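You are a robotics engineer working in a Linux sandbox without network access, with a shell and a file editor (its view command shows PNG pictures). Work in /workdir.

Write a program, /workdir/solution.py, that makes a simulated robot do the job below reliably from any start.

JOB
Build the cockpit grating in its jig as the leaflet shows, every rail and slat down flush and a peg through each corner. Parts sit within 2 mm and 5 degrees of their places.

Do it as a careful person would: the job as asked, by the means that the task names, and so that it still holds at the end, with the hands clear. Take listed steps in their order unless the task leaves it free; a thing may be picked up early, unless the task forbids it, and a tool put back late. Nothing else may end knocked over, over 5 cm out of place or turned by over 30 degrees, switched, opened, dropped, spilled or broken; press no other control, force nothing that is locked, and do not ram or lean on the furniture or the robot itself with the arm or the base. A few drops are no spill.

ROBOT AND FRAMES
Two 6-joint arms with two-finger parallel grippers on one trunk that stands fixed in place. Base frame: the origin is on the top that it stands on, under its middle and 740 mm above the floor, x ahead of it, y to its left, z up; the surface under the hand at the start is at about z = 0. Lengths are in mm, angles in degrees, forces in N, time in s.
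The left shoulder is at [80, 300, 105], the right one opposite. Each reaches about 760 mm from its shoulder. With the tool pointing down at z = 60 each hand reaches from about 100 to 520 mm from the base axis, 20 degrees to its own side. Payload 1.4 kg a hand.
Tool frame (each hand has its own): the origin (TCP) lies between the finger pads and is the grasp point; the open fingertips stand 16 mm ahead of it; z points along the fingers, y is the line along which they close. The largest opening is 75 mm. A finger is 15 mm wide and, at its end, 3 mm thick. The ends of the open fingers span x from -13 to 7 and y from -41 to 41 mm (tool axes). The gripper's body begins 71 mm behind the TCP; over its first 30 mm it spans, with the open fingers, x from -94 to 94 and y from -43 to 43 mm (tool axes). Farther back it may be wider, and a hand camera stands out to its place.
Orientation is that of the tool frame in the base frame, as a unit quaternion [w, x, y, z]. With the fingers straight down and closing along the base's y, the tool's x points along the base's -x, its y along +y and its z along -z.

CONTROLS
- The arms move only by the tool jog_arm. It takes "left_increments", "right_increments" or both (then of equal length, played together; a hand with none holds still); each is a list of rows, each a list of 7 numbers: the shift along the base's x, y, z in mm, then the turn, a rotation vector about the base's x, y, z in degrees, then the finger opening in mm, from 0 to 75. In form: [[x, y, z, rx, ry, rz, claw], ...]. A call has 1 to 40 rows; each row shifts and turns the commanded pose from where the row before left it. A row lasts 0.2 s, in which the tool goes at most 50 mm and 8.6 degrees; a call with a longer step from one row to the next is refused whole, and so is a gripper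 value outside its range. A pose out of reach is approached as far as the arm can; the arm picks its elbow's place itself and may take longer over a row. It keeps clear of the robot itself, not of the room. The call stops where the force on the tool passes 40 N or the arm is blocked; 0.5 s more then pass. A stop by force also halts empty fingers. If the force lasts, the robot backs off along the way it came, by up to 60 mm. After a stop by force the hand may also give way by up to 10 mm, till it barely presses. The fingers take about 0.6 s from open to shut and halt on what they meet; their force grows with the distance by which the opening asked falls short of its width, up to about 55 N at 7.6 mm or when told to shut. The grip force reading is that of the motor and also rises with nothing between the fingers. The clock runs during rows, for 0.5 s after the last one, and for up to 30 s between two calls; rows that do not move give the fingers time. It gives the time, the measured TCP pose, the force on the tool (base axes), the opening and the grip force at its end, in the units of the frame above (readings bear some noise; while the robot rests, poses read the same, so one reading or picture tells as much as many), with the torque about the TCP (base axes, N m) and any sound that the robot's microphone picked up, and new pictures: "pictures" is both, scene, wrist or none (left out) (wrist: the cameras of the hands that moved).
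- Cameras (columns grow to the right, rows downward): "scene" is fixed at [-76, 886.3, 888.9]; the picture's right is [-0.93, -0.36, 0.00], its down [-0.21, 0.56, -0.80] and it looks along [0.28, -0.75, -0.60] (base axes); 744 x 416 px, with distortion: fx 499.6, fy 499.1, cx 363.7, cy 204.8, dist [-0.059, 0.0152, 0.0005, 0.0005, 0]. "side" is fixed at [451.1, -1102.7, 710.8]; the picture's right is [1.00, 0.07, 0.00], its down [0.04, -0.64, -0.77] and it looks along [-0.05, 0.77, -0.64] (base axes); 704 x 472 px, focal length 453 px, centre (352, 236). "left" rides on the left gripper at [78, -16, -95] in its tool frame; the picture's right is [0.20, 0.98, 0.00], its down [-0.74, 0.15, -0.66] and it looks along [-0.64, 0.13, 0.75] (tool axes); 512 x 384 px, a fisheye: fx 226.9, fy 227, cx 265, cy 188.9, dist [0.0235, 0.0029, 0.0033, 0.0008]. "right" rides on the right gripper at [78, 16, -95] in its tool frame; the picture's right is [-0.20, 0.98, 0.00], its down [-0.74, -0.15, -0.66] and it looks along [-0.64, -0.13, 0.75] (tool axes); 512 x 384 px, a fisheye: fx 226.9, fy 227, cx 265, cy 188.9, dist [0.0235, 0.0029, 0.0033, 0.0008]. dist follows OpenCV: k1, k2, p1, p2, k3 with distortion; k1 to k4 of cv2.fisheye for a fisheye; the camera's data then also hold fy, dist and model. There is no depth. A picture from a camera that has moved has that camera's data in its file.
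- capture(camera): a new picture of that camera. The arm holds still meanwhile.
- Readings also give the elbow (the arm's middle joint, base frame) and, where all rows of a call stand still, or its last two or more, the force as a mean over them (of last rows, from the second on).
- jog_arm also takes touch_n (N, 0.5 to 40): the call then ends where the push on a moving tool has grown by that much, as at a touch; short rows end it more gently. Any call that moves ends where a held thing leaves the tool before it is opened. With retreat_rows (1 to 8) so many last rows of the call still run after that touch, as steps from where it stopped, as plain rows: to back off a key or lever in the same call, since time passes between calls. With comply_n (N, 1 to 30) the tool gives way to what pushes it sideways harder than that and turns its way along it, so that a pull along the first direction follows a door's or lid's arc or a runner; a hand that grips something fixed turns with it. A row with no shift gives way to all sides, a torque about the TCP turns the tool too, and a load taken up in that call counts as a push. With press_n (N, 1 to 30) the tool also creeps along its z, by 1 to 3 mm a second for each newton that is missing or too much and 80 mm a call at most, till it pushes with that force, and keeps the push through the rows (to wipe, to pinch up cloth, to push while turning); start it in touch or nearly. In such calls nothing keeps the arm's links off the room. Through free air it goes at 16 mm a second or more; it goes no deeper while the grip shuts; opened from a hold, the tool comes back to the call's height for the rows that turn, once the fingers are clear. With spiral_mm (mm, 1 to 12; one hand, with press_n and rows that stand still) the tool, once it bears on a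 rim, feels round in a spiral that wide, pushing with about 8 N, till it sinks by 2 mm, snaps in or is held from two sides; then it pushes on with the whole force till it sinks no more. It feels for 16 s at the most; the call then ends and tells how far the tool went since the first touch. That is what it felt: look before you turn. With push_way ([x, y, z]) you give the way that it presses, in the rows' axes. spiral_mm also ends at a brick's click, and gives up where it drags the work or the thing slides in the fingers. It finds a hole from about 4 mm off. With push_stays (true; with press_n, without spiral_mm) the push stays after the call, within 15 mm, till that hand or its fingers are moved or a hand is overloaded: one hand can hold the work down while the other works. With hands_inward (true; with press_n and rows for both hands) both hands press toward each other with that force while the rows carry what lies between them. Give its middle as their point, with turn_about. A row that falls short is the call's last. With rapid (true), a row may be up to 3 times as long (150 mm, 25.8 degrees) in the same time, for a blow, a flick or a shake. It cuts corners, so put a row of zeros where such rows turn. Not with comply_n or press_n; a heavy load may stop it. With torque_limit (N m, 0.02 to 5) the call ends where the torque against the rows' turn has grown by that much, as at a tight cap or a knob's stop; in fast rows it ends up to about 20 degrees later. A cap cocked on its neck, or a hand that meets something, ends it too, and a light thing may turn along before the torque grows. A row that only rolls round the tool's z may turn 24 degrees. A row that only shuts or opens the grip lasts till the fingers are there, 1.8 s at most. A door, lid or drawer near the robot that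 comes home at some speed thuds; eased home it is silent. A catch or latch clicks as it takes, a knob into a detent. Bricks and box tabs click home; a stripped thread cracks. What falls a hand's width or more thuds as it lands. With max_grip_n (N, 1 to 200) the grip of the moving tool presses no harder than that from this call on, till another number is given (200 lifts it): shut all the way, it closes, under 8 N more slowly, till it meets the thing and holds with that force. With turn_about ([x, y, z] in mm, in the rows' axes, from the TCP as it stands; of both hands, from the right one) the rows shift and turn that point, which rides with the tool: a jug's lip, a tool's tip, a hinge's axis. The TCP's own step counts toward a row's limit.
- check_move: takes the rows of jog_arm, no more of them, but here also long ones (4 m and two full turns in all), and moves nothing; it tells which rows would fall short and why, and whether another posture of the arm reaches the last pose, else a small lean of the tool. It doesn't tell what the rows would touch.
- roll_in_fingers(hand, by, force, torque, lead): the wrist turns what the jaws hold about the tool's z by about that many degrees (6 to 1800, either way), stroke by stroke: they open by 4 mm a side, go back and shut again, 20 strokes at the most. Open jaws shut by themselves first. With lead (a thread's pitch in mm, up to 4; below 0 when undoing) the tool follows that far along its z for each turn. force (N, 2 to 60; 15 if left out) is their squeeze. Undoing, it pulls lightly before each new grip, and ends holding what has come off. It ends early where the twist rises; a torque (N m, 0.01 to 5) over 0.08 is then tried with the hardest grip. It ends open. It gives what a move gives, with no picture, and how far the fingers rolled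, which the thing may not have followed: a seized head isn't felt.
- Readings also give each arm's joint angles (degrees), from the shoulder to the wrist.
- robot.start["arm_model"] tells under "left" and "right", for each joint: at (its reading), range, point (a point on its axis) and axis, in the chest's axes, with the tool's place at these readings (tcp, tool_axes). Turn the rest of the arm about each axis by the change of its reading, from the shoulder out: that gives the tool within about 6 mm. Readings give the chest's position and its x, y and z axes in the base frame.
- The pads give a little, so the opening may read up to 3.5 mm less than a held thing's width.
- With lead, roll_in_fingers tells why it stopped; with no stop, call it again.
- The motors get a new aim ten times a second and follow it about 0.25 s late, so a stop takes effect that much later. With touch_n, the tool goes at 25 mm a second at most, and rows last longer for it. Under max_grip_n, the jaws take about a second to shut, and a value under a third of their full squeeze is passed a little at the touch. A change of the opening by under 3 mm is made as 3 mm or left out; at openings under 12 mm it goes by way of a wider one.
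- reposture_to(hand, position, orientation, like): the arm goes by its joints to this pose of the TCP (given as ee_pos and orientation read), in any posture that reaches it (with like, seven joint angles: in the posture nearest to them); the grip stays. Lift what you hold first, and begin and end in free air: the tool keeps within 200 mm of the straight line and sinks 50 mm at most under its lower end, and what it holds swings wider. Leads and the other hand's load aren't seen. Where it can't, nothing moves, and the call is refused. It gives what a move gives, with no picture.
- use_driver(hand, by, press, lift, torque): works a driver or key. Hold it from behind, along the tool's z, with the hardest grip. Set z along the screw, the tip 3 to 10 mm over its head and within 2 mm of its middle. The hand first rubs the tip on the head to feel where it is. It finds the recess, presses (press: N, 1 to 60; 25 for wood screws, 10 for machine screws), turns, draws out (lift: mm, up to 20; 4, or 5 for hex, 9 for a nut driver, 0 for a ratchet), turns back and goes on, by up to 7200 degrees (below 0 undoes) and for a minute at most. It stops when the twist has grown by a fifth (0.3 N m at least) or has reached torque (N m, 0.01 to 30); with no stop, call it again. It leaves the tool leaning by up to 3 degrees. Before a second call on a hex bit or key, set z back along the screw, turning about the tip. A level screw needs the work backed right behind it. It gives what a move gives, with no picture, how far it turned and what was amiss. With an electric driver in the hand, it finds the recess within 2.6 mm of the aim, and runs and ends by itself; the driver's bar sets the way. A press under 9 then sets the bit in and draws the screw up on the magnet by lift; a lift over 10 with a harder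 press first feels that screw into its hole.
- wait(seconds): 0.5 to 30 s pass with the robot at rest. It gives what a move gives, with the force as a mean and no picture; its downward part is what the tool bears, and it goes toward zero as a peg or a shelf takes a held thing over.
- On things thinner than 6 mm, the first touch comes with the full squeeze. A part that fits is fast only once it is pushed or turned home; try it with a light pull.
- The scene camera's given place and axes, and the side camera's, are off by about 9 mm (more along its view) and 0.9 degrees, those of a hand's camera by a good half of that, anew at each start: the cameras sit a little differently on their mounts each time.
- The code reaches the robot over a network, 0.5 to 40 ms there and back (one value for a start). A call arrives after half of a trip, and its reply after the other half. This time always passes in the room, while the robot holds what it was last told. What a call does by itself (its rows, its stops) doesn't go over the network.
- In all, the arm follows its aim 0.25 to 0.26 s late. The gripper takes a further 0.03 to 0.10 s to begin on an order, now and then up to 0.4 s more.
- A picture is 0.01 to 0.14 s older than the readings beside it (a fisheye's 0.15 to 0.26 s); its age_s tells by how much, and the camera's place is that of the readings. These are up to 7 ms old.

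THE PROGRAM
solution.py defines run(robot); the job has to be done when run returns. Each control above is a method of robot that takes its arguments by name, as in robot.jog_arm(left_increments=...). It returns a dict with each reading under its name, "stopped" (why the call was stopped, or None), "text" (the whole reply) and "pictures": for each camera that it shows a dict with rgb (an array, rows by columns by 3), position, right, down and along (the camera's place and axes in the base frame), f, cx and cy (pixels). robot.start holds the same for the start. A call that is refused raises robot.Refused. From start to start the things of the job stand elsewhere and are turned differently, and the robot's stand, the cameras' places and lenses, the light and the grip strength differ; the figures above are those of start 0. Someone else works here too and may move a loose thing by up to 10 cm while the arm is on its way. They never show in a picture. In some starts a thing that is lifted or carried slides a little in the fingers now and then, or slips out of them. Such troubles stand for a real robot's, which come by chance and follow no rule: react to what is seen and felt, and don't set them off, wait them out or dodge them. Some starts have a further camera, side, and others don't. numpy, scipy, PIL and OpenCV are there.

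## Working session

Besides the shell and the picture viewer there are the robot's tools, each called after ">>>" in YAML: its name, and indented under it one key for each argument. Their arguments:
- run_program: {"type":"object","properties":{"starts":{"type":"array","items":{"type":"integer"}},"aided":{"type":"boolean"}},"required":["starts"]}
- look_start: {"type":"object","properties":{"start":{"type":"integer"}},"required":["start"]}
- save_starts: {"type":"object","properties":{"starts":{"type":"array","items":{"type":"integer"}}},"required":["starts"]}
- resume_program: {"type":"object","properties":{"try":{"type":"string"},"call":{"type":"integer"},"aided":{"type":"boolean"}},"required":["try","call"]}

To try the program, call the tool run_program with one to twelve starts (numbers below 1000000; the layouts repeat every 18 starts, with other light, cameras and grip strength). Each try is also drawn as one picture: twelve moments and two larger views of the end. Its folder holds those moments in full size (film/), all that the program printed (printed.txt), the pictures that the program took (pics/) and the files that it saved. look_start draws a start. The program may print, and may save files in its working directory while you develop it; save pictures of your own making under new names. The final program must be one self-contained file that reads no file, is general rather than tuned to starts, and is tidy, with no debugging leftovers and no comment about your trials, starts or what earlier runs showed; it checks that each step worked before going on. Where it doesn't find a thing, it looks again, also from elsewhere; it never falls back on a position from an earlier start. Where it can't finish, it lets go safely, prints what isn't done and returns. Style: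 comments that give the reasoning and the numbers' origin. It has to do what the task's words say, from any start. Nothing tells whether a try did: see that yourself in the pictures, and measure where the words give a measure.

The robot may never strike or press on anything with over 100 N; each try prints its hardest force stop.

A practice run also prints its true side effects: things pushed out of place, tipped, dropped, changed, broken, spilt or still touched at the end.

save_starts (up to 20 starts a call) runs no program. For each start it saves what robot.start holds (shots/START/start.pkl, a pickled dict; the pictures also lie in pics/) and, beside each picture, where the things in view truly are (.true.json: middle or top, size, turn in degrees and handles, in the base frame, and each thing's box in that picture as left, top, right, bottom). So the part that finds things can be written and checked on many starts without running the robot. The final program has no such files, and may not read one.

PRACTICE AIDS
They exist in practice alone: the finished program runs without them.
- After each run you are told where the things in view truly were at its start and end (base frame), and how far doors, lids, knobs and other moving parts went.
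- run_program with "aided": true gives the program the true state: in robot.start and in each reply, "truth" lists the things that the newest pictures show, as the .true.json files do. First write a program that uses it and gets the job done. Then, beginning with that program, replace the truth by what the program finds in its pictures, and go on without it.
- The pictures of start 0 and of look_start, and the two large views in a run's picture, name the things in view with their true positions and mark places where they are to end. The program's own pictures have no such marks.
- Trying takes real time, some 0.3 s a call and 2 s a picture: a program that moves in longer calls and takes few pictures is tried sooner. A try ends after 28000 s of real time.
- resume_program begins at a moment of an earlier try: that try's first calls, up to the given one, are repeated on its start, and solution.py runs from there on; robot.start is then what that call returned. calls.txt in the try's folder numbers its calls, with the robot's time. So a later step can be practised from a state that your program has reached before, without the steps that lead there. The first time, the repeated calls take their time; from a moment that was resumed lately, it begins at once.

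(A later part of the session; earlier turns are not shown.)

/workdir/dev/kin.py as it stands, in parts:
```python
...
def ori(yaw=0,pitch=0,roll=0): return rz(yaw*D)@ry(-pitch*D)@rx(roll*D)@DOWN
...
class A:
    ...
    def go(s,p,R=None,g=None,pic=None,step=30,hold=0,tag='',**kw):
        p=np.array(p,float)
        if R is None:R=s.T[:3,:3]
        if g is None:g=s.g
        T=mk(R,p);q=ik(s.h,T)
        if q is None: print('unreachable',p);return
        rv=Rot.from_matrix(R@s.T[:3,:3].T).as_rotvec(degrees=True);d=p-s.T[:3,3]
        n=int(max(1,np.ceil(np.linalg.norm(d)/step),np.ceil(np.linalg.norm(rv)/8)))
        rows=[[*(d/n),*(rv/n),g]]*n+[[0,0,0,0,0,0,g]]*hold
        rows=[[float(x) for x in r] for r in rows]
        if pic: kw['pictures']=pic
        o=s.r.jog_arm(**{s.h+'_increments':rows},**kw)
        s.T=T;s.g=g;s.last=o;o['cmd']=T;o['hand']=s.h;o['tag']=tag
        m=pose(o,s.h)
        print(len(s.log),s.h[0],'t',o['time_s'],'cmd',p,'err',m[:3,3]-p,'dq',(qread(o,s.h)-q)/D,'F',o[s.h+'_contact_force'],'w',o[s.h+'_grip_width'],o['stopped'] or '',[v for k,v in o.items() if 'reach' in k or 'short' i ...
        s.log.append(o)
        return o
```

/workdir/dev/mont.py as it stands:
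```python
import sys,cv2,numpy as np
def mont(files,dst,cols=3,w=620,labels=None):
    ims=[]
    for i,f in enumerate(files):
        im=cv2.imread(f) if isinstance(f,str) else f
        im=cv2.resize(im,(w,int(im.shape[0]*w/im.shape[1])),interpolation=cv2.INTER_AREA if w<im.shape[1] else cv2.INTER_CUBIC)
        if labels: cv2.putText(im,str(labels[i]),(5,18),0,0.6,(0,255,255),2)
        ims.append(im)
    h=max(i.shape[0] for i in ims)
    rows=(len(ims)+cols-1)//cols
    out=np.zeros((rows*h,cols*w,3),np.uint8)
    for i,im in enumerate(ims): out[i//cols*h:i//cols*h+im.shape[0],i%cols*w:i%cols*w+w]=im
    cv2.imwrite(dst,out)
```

>>> run_program:
  starts: [0]

```text
start 0: the program ran to its end; ended at 47 s after 56 calls; force stops 0; side effects: none; picture: runs/003_start0/film.png
truly, at the start (base frame, mm): long rail middle [365.0, -28.0, 10.0], turned -177.0 degrees; long rail middle [399.0, 43.0, 10.0], turned -4.0 degrees; short rail middle [165.0, -489.0, 10.0], turned -41.0 degrees; short rail middle [312.0, -486.0, 10.0], turned -94.0 degrees; corner peg middle [218.0, -277.0, 17.0], turned -162.0 degrees; corner peg middle [394.0, -623.0, 17.0], turned 140.0 degrees; corner peg middle [243.0, -615.0, 17.0], turned 78.0 degrees; corner peg middle [552.0, -656.0, 17.0], turned -15.0 degrees; long bearer middle [495.0, 136.0, 10.0], turned 7.0 degrees; long bearer middle [483.0, 202.0, 10.0], turned 3.0 degrees; long bearer middle [319.0, 312.0, 10.0], turned -177.0 degrees; cross slat middle [753.0, -488.0, 10.0], turned 78.0 degrees; cross slat middle [440.0, -700.0, 10.0], turned 20.0 degrees; cross slat middle [450.0, -422.0, 10.0], turned -81.0 degrees; cross slat middle [529.0, -407.0, 10.0], turned 91.0 degrees; cross slat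 middle [386.0, -466.0, 10.0], turned 81.0 degrees
truly, at the end (base frame, mm): long rail middle [365.0, -28.0, 10.0], turned -177.0 degrees; long rail middle [399.0, 43.0, 10.0], turned -4.0 degrees; short rail middle [165.0, -489.0, 10.0], turned -41.0 degrees; short rail middle [312.0, -486.0, 10.0], turned -94.0 degrees; corner peg middle [218.0, -277.0, 17.0], turned -162.0 degrees; corner peg middle [394.0, -623.0, 17.0], turned 140.0 degrees; corner peg middle [243.0, -615.0, 17.0], turned 78.0 degrees; corner peg middle [552.0, -656.0, 17.0], turned -15.0 degrees; long bearer middle [495.0, 136.0, 10.0], turned 7.0 degrees; long bearer middle [483.0, 202.0, 10.0], turned 3.0 degrees; long bearer middle [319.0, 312.0, 10.0], turned -177.0 degrees; cross slat middle [753.0, -488.0, 10.0], turned 78.0 degrees; cross slat middle [440.0, -700.0, 10.0], turned 20.0 degrees; cross slat middle [450.0, -422.0, 10.0], turned -81.0 degrees; cross slat middle [529.0, -407.0, 10.0], turned 91.0 degrees; cross slat middle [386.0, -466.0, 10.0], turned 81.0 degrees
0.2   0.37 -0.33] F [1.7, 1.2, 1.7] w 74.9  
38 r t 32.0 cmd [ 380. -200.  148.] err [ 0.1  3.  -1.2] dq [ 0.26  0.73 -0.6   0.45  0.37 -0.33] F [3.1, 1.0, 1.4] w 74.9  
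39 r t 32.8 cmd [ 380. -200.  147.] err [-0.5  2.7 -1.5] dq [ 0.26  0.78 -0.59  0.5   0.37 -0.33] F [2.1, 1.0, 0.9] w 74.9  
40 r t 33.5 cmd [ 380. -200.  146.] err [-0.3  2.5 -2. ] dq [ 0.26  0.72 -0.48  0.45  0.37 -0.23] F [3.2, 0.4, 1.4] w 74.9  
41 r t 34.3 cmd [ 380. -200.  145.] err [-0.9  2.4 -2.5] dq [ 0.26  0.66 -0.27  0.4   0.37 -0.23] F [2.9, 1.6, 0.4] w 74.9  
42 r t 35.0 cmd [ 380. -200.  144.] err [-0.6  2.5 -1.6] dq [ 0.26  0.7  -0.46  0.55  0.37 -0.23] F [3.2, 1.6, 1.6] w 74.9  
43 r t 35.8 cmd [ 380. -200.  143.] err [-0.6  2.4 -2. ] dq [ 0.26  0.74 -0.45  0.5   0.37 -0.23] F [3.1, 1.9, 1.3] w 74.9  
44 r t 36.5 cmd [ 380. -200.  142.] err [-0.5  1.9 -1.1] dq [ 0.16  0.78 -0.73  0.74  0.37 -0.23] F [2.5, -0.3, 0.6] w 74.9  
45 r t 37.3 cmd [ 380. -200.  143.] err [-0.7  1.9 -2. ] dq [ 0.16  0.74 -0.45  0.5   0.37 -0.23] F [1.5, 0.7, 0.4] w 74.9  
46 r t 38.0 cmd [ 380. -200.  144.] err [-1.   2.  -2.8] dq [ 0.16  0.7  -0.16  0.35  0.37 -0.23] F [-0.6, -0.6, -1.8] w 74.9  
47 r t 38.8 cmd [ 380. -200.  145.] err [-0.8  1.9 -3.9] dq [ 0.16  0.66  0.13  0.1   0.37 -0.23] F [2.1, 1.2, -0.9] w 74.9  
48 r t 39.5 cmd [ 380. -200.  146.] err [-1.3  1.9 -4.7] dq [ 0.16  0.62  0.42 -0.05  0.37 -0.23] F [-0.4, 0.1, -1.5] w 74.9  
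49 r t 40.3 cmd [ 380. -200.  147.] err [-1.6  1.6 -5.1] dq [ 0.16  0.48  0.61 -0.2   0.37 -0.23] F [0.1, 0.5, -1.3] w 74.9  
50 r t 41.0 cmd [ 380. -200.  148.] err [-1.3  1.3 -5.4] dq [ 0.06  0.43  0.8  -0.35  0.37 -0.13] F [-1.3, 0.6, -1.2] w 74.9  
51 r t 41.8 cmd [ 380. -200.  149.] err [-0.7  1.6 -3.4] dq [ 0.16  0.39  0.3  -0.1   0.37 -0.13] F [-2.4, -1.4, -1.7] w 74.9  
52 r t 42.5 cmd [ 380. -200.  150.] err [-0.3  1.6 -2.9] dq [ 0.16  0.34  0.19 -0.15  0.37 -0.13] F [-0.6, -0.1, -1.1] w 74.9  
53 r t 44.2 cmd [ 480. -200.  220.] err [ -1.9   2.2 -10.1] dq [ 0.27  0.45  1.3  -0.19  0.   -0.6 ] F [-0.6, 0.2, -1.0] w 74.9  
unreachable [ 600. -270.  260.]
unreachable [ 600. -180.  260.]
unreachable [600. -90. 260.]
unreachable [600.   0. 260.]
unreachable [560.   0. 170.]
unreachable [560. -90. 170.]
54 r t 45.8 cmd [ 560. -180.  170.] err [-3.9  0.3  2.7] dq [ 0.07 -0.96  0.9   0.11  0.27 -0.23] F [-4.2, -1.7, -2.5] w 74.9  
55 r t 47.2 cmd [ 560. -270.  170.] err [ 0.8  0.3 -1.9] dq [ 0.11  1.33 -1.98  1.58 -0.37 -0.31] F [3.7, -0.3, 1.8] w 74.9
```

```bash
cd /workdir; head -38 runs/003_start0/printed.txt | cut -c1-150 | sed 's/  */ /g'; python3 -c "
import sys,glob,pickle; sys.path.insert(0,'dev')
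from mont import *
log=pickle.load(open('runs/003_start0/log.pkl','rb'))
ims=[cv2.rotate(o['pictures']['right']['rgb'][:,:,::-1],cv2.ROTATE_180) for o in log if o['pictures']]
mont(ims,'dev/a.png',2,1000)"
```

```text
0 r t 1.6 cmd [ 250. -500. 150.] err [ 0.9 -2.2 -0.8] dq [-0.3 0.44 -0.4 -0.06 0.18 0.43] F [-0.5, -0.4, -1.0] w 74.9 
1 r t 4.3 cmd [ 380. -200. 150.] err [-3.4 0.7 3.2] dq [ 0.06 -1.06 0.79 -0.05 0.37 0.07] F [-4.8, -3.0, -3.1] w 74.9 
2 r t 5.1 cmd [ 380. -200. 150.] err [-3. 0.7 3.3] dq [ 0.06 -1.06 0.69 -0.15 0.37 0.17] F [-2.8, -1.5, -1.9] w 74.9 
3 r t 5.8 cmd [ 380. -200. 150.] err [-2.9 0.7 3.3] dq [ 0.06 -1.06 0.69 -0.15 0.37 0.17] F [-2.8, -1.4, -2.5] w 74.9 
4 r t 6.5 cmd [ 380. -200. 150.] err [-2.9 0.8 3.3] dq [ 0.06 -1.06 0.69 -0.15 0.37 0.17] F [-2.9, -0.8, -2.2] w 74.9 
5 r t 7.4 cmd [ 381. -200. 150.] err [-3.1 0.3 2.6] dq [-0. -1.01 0.76 -0.16 0.37 0.13] F [-5.3, -2.5, -2.0] w 74.9 
6 r t 8.2 cmd [ 382. -200. 150.] err [-1.6 1.5 2.4] dq [ 0.14 -0.66 0.42 -0.17 0.37 0.09] F [-3.5, -0.5, -1.6] w 74.9 
7 r t 8.9 cmd [ 383. -200. 150.] err [-2.2 0.7 2.5] dq [ 0.08 -0.92 0.79 -0.38 0.37 0.05] F [-1.6, -1.1, -2.3] w 74.9 
8 r t 9.6 cmd [ 384. -200. 150.] err [-2.5 1.3 1.3] dq [ 0.12 -0.87 0.96 -0.5 0.37 0.01] F [-1.8, -1.2, -1.4] w 74.9 
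9 r t 10.4 cmd [ 385. -200. 150.] err [-2. 2. 1.5] dq [ 0.16 -0.93 0.93 -0.62 0.37 -0.03] F [-1.6, -1.0, -1.2] w 74.9 
10 r t 11.1 cmd [ 386. -200. 150.] err [-1.8 1.9 1.5] dq [ 0.2 -0.88 0.91 -0.64 0.37 -0.07] F [-3.6, -1.6, -2.3] w 74.9 
11 r t 11.9 cmd [ 387. -200. 150.] err [0.1 2.4 1.5] dq [ 0.14 -0.74 0.59 -0.76 0.37 -0.11] F [-3.8, -1.2, -3.1] w 74.9 
12 r t 12.6 cmd [ 388. -200. 150.] err [1. 2.5 1.3] dq [ 0.17 -0.7 0.57 -0.98 0.37 -0.15] F [-0.2, 0.2, -0.4] w 74.9 
13 r t 13.4 cmd [ 387. -200. 150.] err [1.9 3. 1.2] dq [ 0.14 -0.44 0.19 -0.86 0.37 -0.11] F [-2.3, -0.5, -1.2] w 74.9 
14 r t 14.1 cmd [ 386. -200. 150.] err [2.9 3. 1.3] dq [ 0.2 -0.18 -0.29 -0.74 0.37 -0.07] F [-0.8, -0.1, 0.1] w 74.9 
15 r t 14.9 cmd [ 385. -200. 150.] err [3.9 3. 1.3] dq [ 0.06 0.07 -0.67 -0.62 0.37 -0.03] F [0.7, -0.8, 0.7] w 74.9 
16 r t 15.6 cmd [ 384. -200. 150.] err [3.7 2.5 0.2] dq [ 0.02 0.33 -0.64 -0.5 0.37 0.01] F [1.8, 0.2, 0.9] w 74.9 
17 r t 16.4 cmd [ 383. -200. 150.] err [ 3.3 2.1 -1.8] dq [-0.02 0.58 -0.51 -0.38 0.37 0.05] F [5.1, 2.0, 1.8] w 74.9 
18 r t 17.1 cmd [ 382. -200. 150.] err [ 2.1 1.8 -3.2] dq [ 0.04 0.74 -0.18 -0.27 0.37 0.09] F [5.1, 1.4, 2.4] w 74.9 
19 r t 17.9 cmd [ 381. -200. 150.] err [ 2.5 1.9 -3.6] dq [ 0.1 0.99 -0.44 -0.16 0.37 0.13] F [3.4, 1.0, 1.3] w 74.9 
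20 r t 18.6 cmd [ 380. -200. 150.] err [ 2.2 1.4 -2.6] dq [-0.04 0.84 -0.61 0.05 0.37 0.17] F [3.5, 0.4, 1.3] w 74.9 
21 r t 19.4 cmd [ 380. -199. 150.] err [ 0.8 0.5 -3.5] dq [-0.09 0.67 -0. -0.08 0.37 0.32] F [2.9, 0.2, 1.5] w 74.9 
22 r t 20.1 cmd [ 380. -198. 150.] err [ 0.6 0. -3.5] dq [-0.14 0.5 0.1 -0.11 0.37 0.37] F [4.3, 0.4, 1.4] w 74.9 
23 r t 20.8 cmd [ 380. -197. 150.] err [ 0.2 -0.6 -3.4] dq [-0.28 0.53 0.2 -0.05 0.37 0.41] F [1.4, -0.7, 0.4] w 74.9 
24 r t 21.6 cmd [ 380. -196. 150.] err [-0.1 -1. -3.4] dq [-0.23 0.35 0.31 -0.08 0.37 0.36] F [0.3, -0.1, -0.9] w 74.9 
25 r t 22.3 cmd [ 380. -195. 150.] err [-0.1 -2. -3.3] dq [-0.37 0.28 0.41 -0.11 0.37 0.5 ] F [0.1, 0.3, -0.5] w 74.9 
26 r t 23.1 cmd [ 380. -194. 150.] err [-0.6 -1.2 -3.3] dq [-0.32 0.21 0.52 -0.15 0.37 0.45] F [0.1, -0.3, -0.4] w 74.9 
27 r t 23.8 cmd [ 380. -193. 150.] err [ 0.3 -1.4 -2.3] dq [-0.36 0.23 0.33 -0.18 0.37 0.49] F [0.0, -0.9, -2.2] w 74.9 
28 r t 24.6 cmd [ 380. -192. 150.] err [-0.4 -0.9 -2.2] dq [-0.21 0.06 0.44 -0.22 0.37 0.44] F [-1.2, -0.5, -1.3] w 74.9 
29 r t 25.3 cmd [ 380. -193. 150.] err [ 0. -0.2 -2.1] dq [-0.16 0.23 0.33 -0.28 0.37 0.29] F [-0.5, -0.7, -0.5] w 74.9 
30 r t 26.1 cmd [ 380. -194. 150.] err [ 0.3 0.9 -2. ] dq [-0.02 0.21 0.22 -0.25 0.37 0.15] F [1.5, 0.1, 0.8] w 74.9 
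31 r t 26.8 cmd [ 380. -195. 150.] err [ 0. 1. -2.] dq [ 0.03 0.28 0.11 -0.11 0.37 0.1 ] F [-0.8, 0.0, -1.0] w 74.9 
32 r t 27.6 cmd [ 380. -196. 150.] err [ 1.4 1.4 -1.1] dq [-0.03 0.35 -0.29 -0.08 0.37 -0.04] F [-2.8, 0.0, -1.7] w 74.9 
33 r t 28.3 cmd [ 380. -197. 150.] err [ 1.6 2. -0.9] dq [ 0.12 0.43 -0.4 -0.05 0.37 -0.09] F [0.8, -0.4, -0.8] w 74.9 
34 r t 29.1 cmd [ 380. -198. 150.] err [ 1.6 2.9 -0.9] dq [ 0.26 0.5 -0.5 -0.01 0.37 -0.23] F [0.4, 1.4, -0.2] w 74.9 
35 r t 29.8 cmd [ 380. -199. 150.] err [ 1.7 3.4 -0.9] dq [ 0.31 0.57 -0.6 0.02 0.37 -0.28] F [-0.2, 1.2, -0.9] w 74.9 
36 r t 30.6 cmd [ 380. -200. 150.] err [ 1.8 4. -0.9] dq [ 0.36 0.64 -0.71 0.05 0.37 -0.33] F [0.9, 1.6, 0.3] w 74.9 
37 r t 31.3 cmd [ 380. -200. 149.] err [ 1.4 3.2 -0.7] dq [ 0.26 0.69 -0.8 0.2 0.37 -0.33] F [1.7, 1.2, 1.7] w 74.9 
```

View /workdir/dev/a.png

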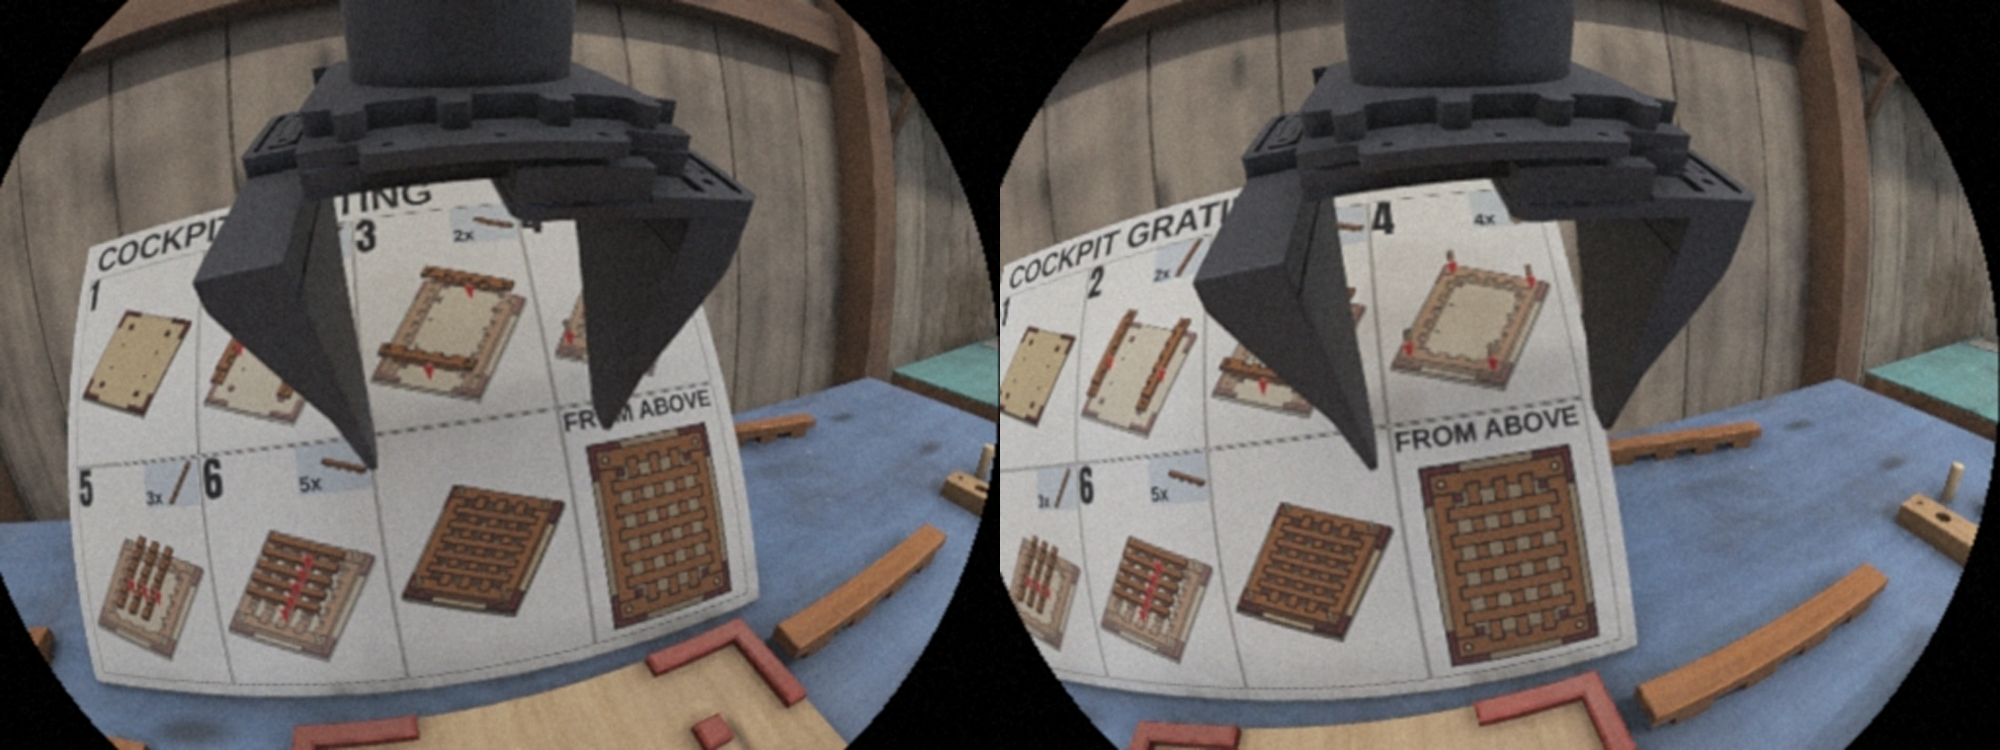

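```bash
cd /workdir
sed -i "s/^        print(len(s.log)/        P(len(s.log)/; s/print('unreachable'/P('unreachable'/" dev/kin.py; cat >> dev/kin.py <<'E'
def P(*a):
    with open('out.txt','a') as f: print(*a,file=f)
E
cat dev/kin.py > solution.py; cat >> solution.py <<'E'
def run(robot):
    log=[]
    L=A(robot,'left',log);R=A(robot,'right',log)
    def pic(a,p,R_,tag='',g=None): a.go(p,R_,g=g,pic='wrist',hold=2,tag=tag)
    R.go([250,-550,120])
    pic(R,[330,-480,70],ori(0),'short')
    pic(R,[320,-540,50],ori(-20,-10),'short')
    pic(R,[300,-460,50],ori(-90),'short')
    pic(R,[300,-520,50],ori(-90),'short')
    pic(R,[420,-440,50],ori(0),'slat')
    pic(R,[450,-620,80],ori(-50,20),'slat')
    pic(R,[410,-660,50],ori(-60,25),'slat')
    R.go([330,-400,120],ori(0))
    pic(R,[310,-270,60],ori(0),'jig')
    pic(R,[270,-270,60],ori(0),'jig')
    pic(R,[310,-130,60],ori(0),'jig')
    pic(R,[400,-190,100],ori(0),'jig')
    pic(R,[400,-190,160],ori(0,-5),'jig')
    pic(R,[340,-190,160],ori(0,0),'jig')
    pic(R,[490,-260,60],ori(0),'jig')
    pic(R,[480,-130,60],ori(0),'jig')
    pic(R,[400,-170,130],ori(60),'jig')
    pic(R,[400,-20,60],ori(70,10),'long')
    pic(R,[320,-20,60],ori(70,10),'long')
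    pic(R,[260,-20,50],ori(70,10),'long')
    pic(R,[300,-20,50],ori(0,0),'long')
    R.go([300,-200,120],ori(0))
    pic(L,[330,310,50],ori(0),'bearer')
    pic(L,[250,310,50],ori(0),'bearer')
    pic(L,[330,300,50],ori(-70,15),'bearer')
    pic(L,[420,190,50],ori(-70,15),'bearer')
    pic(L,[300,50,50],ori(-70,15),'long')
    L.go([350,150,130],ori(-80,30))
    for g in (75,60,45,32,20,12,0):
        pic(R,[330,-190,100],ori(0),'fing',g=g)
    for y in (0,45,90,-45):
      for g in (0,40):
        R.go([350,-70,120],ori(y),g=g,hold=2)
        pic(L,[350,110,150],ori(-85,35),'other')
    pickle.dump(log,open('log.pkl','wb'))
E
```

```text
(no output)
```

>>> run_program:
  starts: [0]
  aided: true

```text
start 0: the program ran to its end; ended at 89 s after 50 calls; force stops 0; side effects: none; picture: runs/004_start0/film.png
truly, at the start (base frame, mm): long rail middle [365.0, -28.0, 10.0], turned -177.0 degrees; long rail middle [399.0, 43.0, 10.0], turned -4.0 degrees; short rail middle [165.0, -489.0, 10.0], turned -41.0 degrees; short rail middle [312.0, -486.0, 10.0], turned -94.0 degrees; corner peg middle [218.0, -277.0, 17.0], turned -162.0 degrees; corner peg middle [394.0, -623.0, 17.0], turned 140.0 degrees; corner peg middle [243.0, -615.0, 17.0], turned 78.0 degrees; corner peg middle [552.0, -656.0, 17.0], turned -15.0 degrees; long bearer middle [495.0, 136.0, 10.0], turned 7.0 degrees; long bearer middle [483.0, 202.0, 10.0], turned 3.0 degrees; long bearer middle [319.0, 312.0, 10.0], turned -177.0 degrees; cross slat middle [753.0, -488.0, 10.0], turned 78.0 degrees; cross slat middle [440.0, -700.0, 10.0], turned 20.0 degrees; cross slat middle [450.0, -422.0, 10.0], turned -81.0 degrees; cross slat middle [529.0, -407.0, 10.0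], turned 91.0 degrees; cross slat middle [386.0, -466.0, 10.0], turned 81.0 degrees
truly, at the end (base frame, mm): long rail middle [365.0, -28.0, 10.0], turned -177.0 degrees; long rail middle [399.0, 43.0, 10.0], turned -4.0 degrees; short rail middle [165.0, -489.0, 10.0], turned -41.0 degrees; short rail middle [312.0, -486.0, 10.0], turned -94.0 degrees; corner peg middle [218.0, -277.0, 17.0], turned -162.0 degrees; corner peg middle [394.0, -623.0, 17.0], turned 140.0 degrees; corner peg middle [243.0, -615.0, 17.0], turned 78.0 degrees; corner peg middle [552.0, -656.0, 17.0], turned -15.0 degrees; long bearer middle [495.0, 136.0, 10.0], turned 7.0 degrees; long bearer middle [483.0, 202.0, 10.0], turned 3.0 degrees; long bearer middle [319.0, 312.0, 10.0], turned -177.0 degrees; cross slat middle [753.0, -488.0, 10.0], turned 78.0 degrees; cross slat middle [440.0, -700.0, 10.0], turned 20.0 degrees; cross slat middle [450.0, -422.0, 10.0], turned -81.0 degrees; cross slat middle [529.0, -407.0, 10.0], turned 91.0 degrees; cross slat middle [386.0, -466.0, 10.0], turned 81.0 degrees
```

```bash
cd /workdir; grep -i "reach\|short" runs/004_start0/out.txt | cut -c1-250; python3 -c "
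import sys,glob,pickle; sys.path.insert(0,'dev')
from mont import *
log=pickle.load(open('runs/004_start0/log.pkl','rb'))
I=[(i,o) for i,o in enumerate(log) if o['pictures']]
im=lambda o:o['pictures'][o['hand']]['rgb'][:,:,::-1]
print([(i,o['tag']) for i,o in I])
s=[x for x in I if x[1]['tag'] in('short','slat','long','bearer')]
mont([im(o)[:260] for i,o in s],'dev/a.png',3,660,[i for i,o in s])
s=[x for x in I if x[1]['tag'] in('other',)]
mont([im(o)[20:330,60:460] for i,o in s],'dev/b.png',4,500,[i for i,o in s])"
```

```text
unreachable [ 400. -190.  160.]
unreachable [ 480. -130.   60.]
[(1, 'short'), (2, 'short'), (3, 'short'), (4, 'short'), (5, 'slat'), (6, 'slat'), (7, 'slat'), (9, 'jig'), (10, 'jig'), (11, 'jig'), (12, 'jig'), (13, 'jig'), (14, 'jig'), (15, 'jig'), (16, 'long'), (17, 'long'), (18, 'long'), (19, 'long'), (21, 'bearer'), (22, 'bearer'), (23, 'bearer'), (24, 'bearer'), (25, 'long'), (27, 'fing'), (28, 'fing'), (29, 'fing'), (30, 'fing'), (31, 'fing'), (32, 'fing'), (33, 'fing'), (35, 'other'), (37, 'other'), (39, 'other'), (41, 'other'), (43, 'other'), (45, 'other'), (47, 'other'), (49, 'other')]
```

View /workdir/dev/a.png

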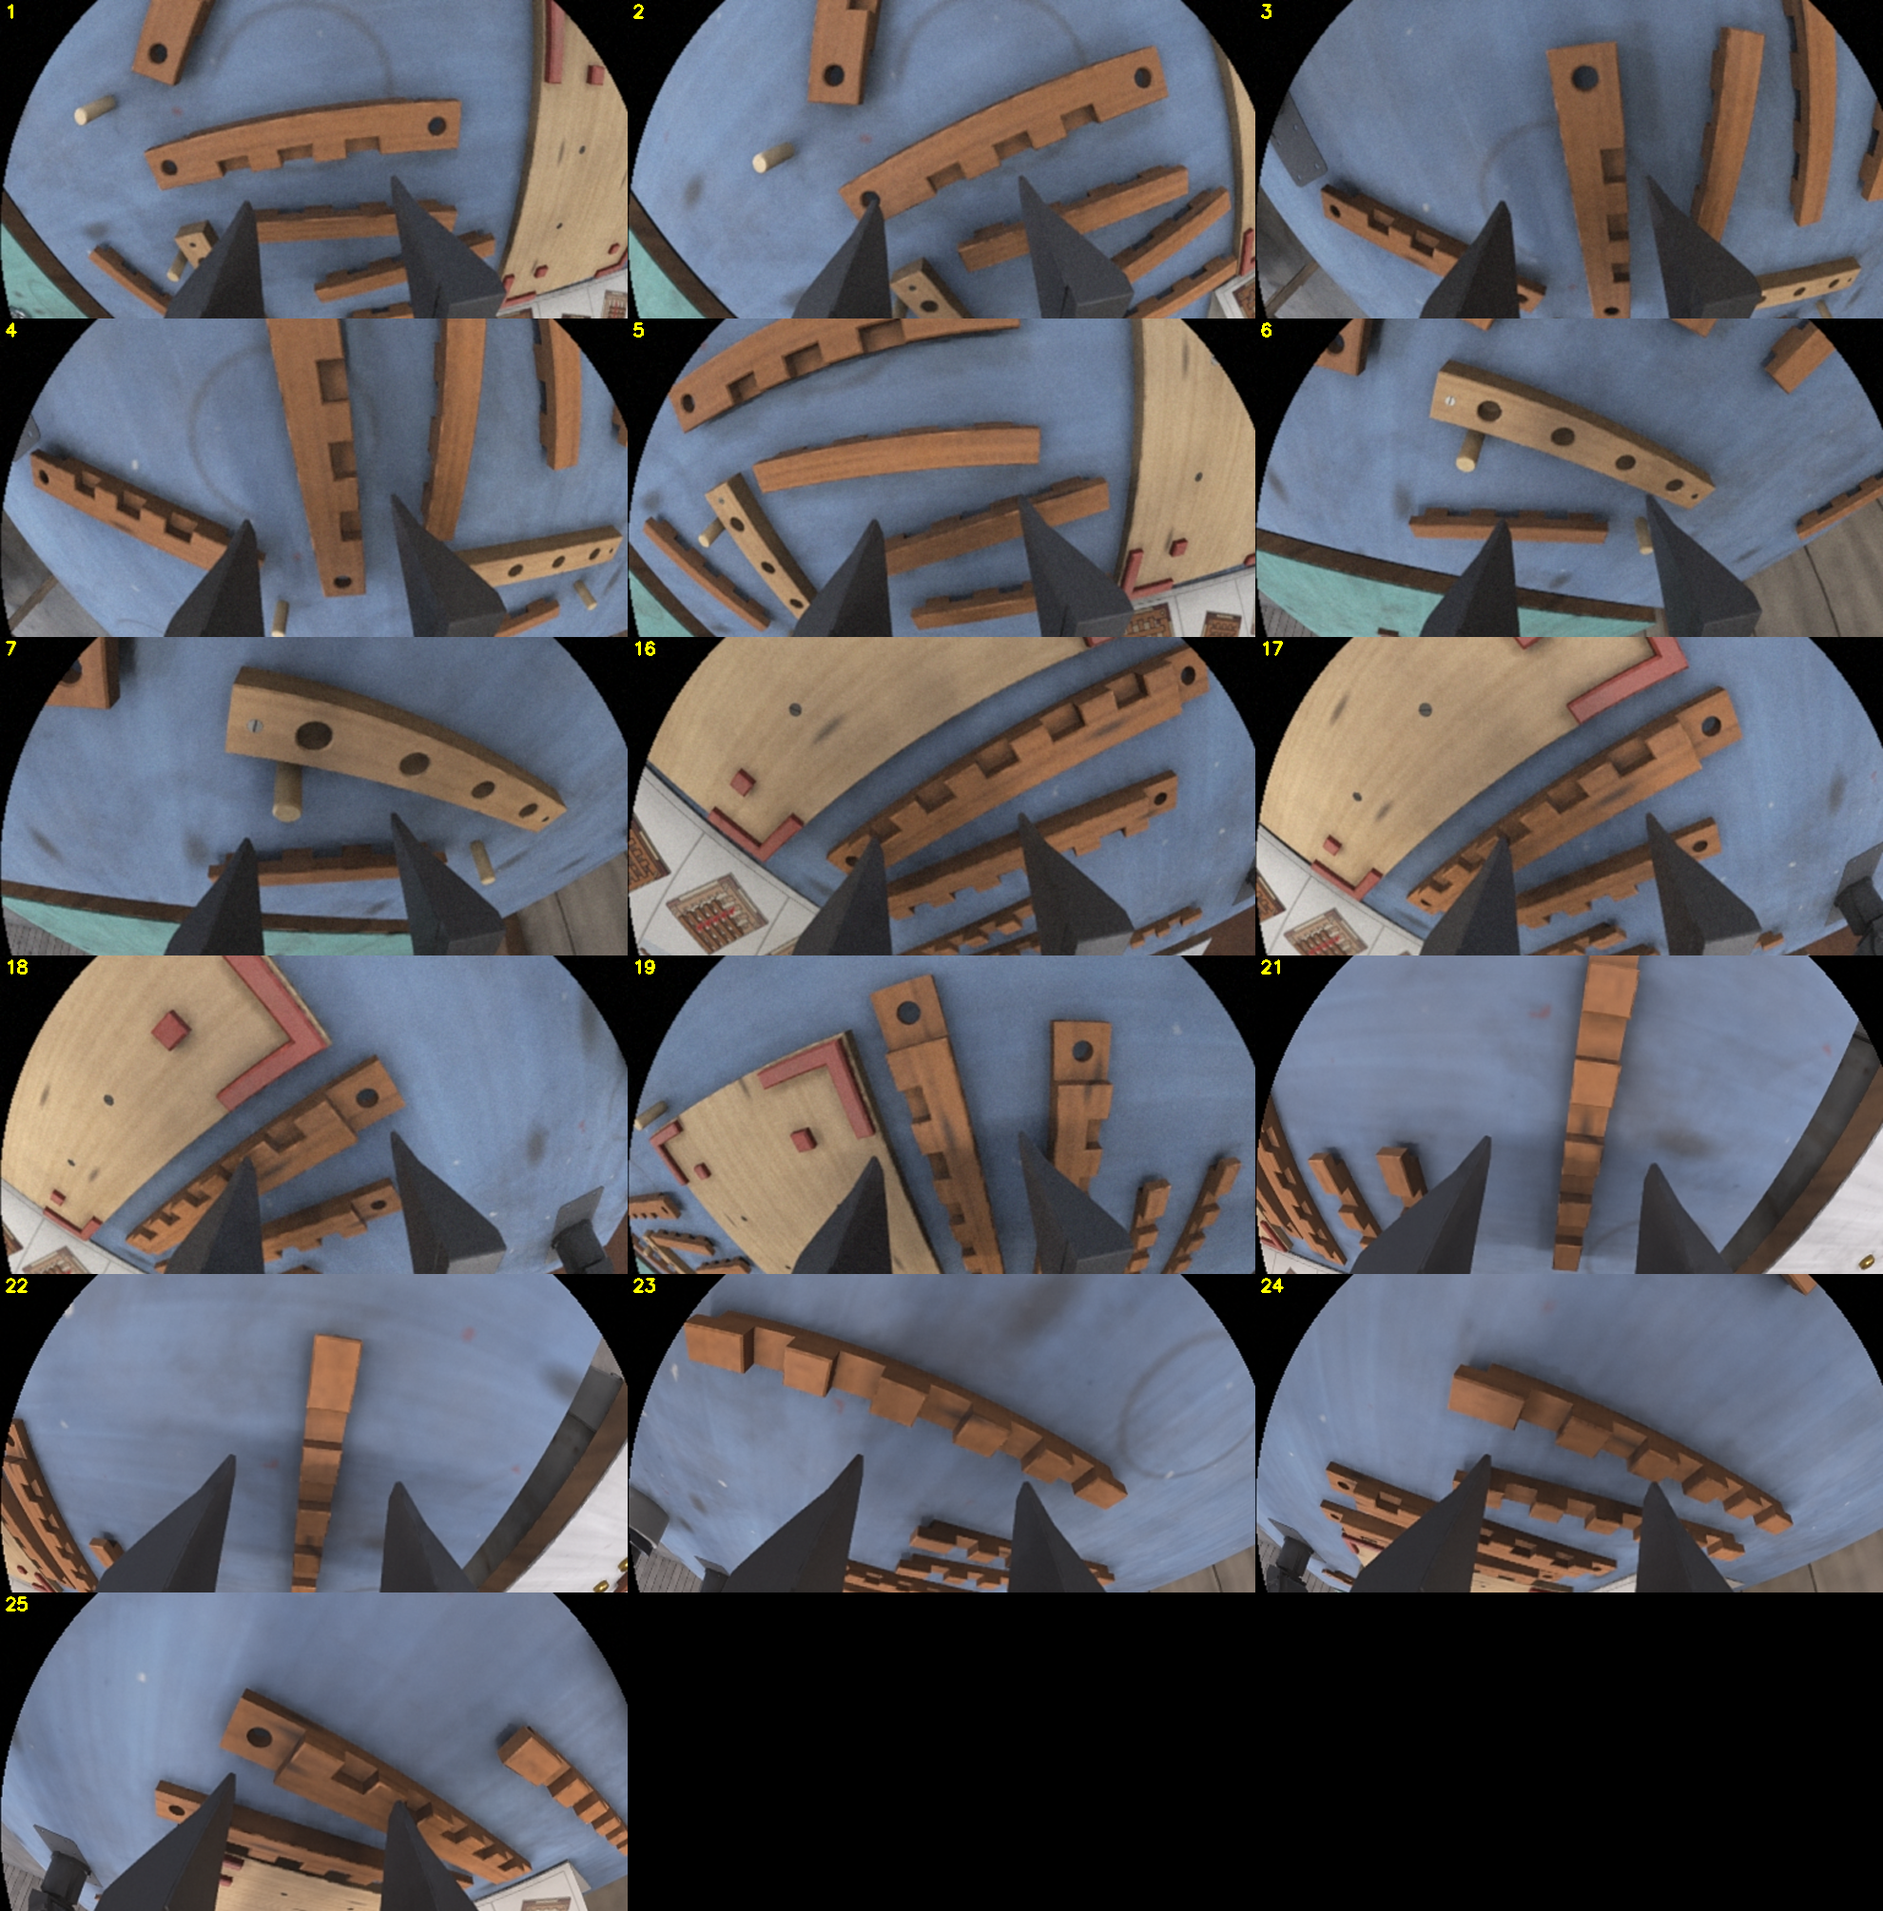

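View /workdir/dev/b.png

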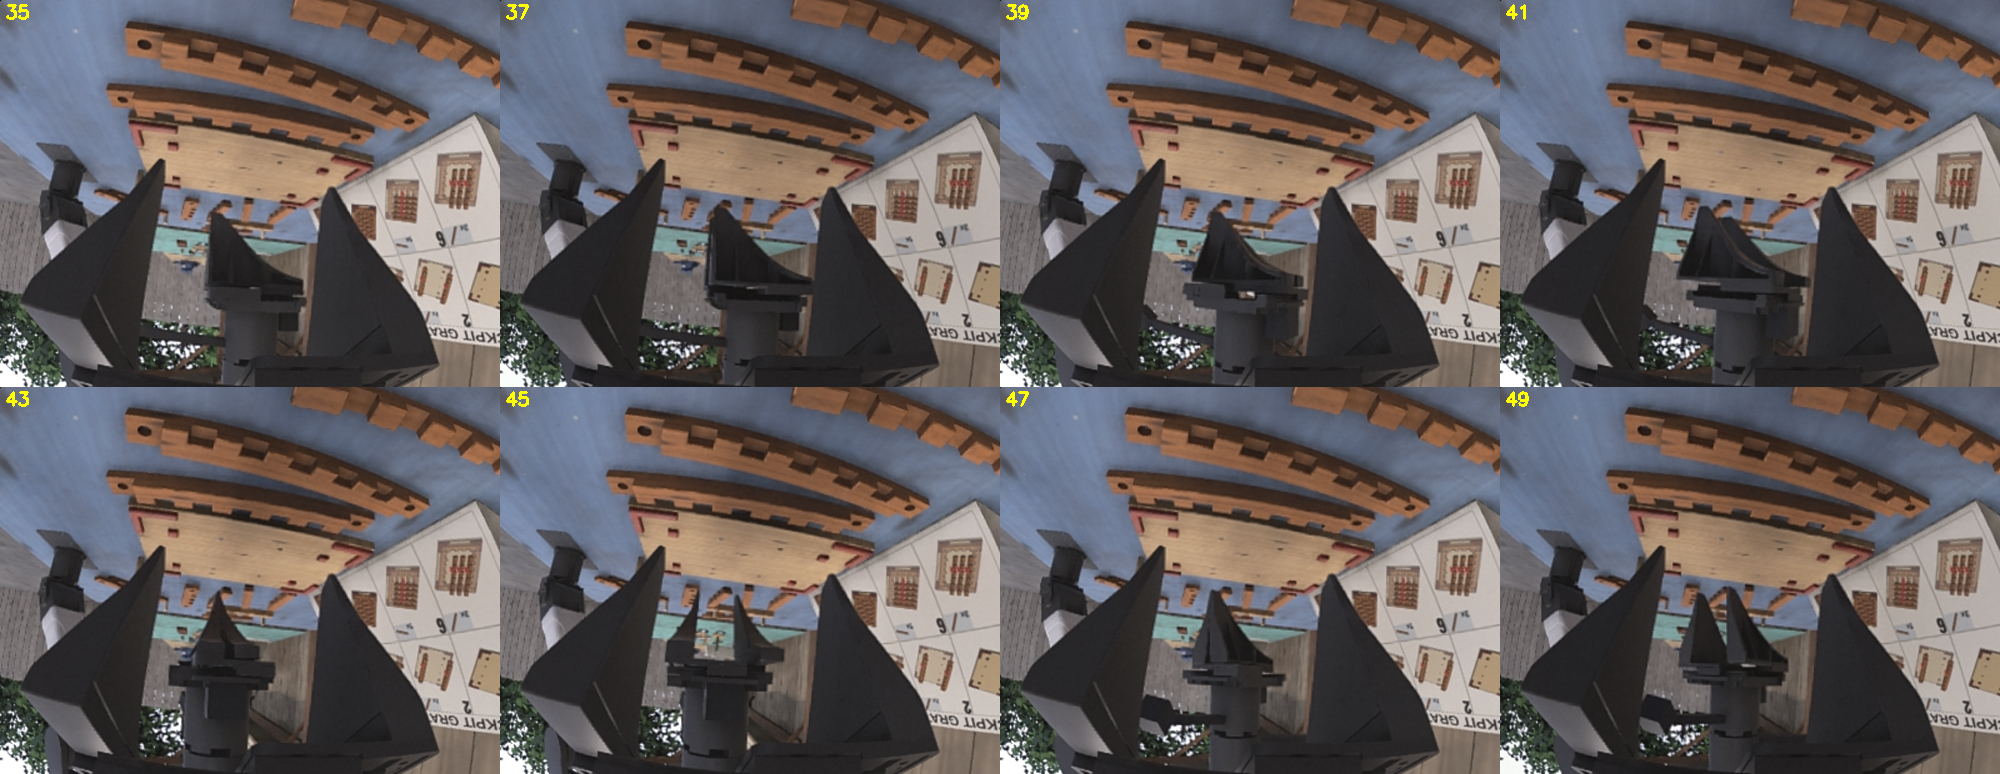

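```bash
cd /workdir
python3 -c "
import sys,glob,pickle; sys.path.insert(0,'dev')
from mont import *
log=pickle.load(open('runs/004_start0/log.pkl','rb'))
im=lambda i:log[i]['pictures'][log[i]['hand']]['rgb'][:,:,::-1]
mont([im(9)[0:150,150:350],im(10)[20:170,150:350],im(18)[0:150,100:300],im(19)[0:150,170:370],im(23)[10:160,40:240],im(7)[10:160,160:360],im(27)[120:345,110:410],im(31)[120:345,110:410],im(33)[120:345,110:410]],'dev/a.png',3,640)"
```

```text
(no output)
```

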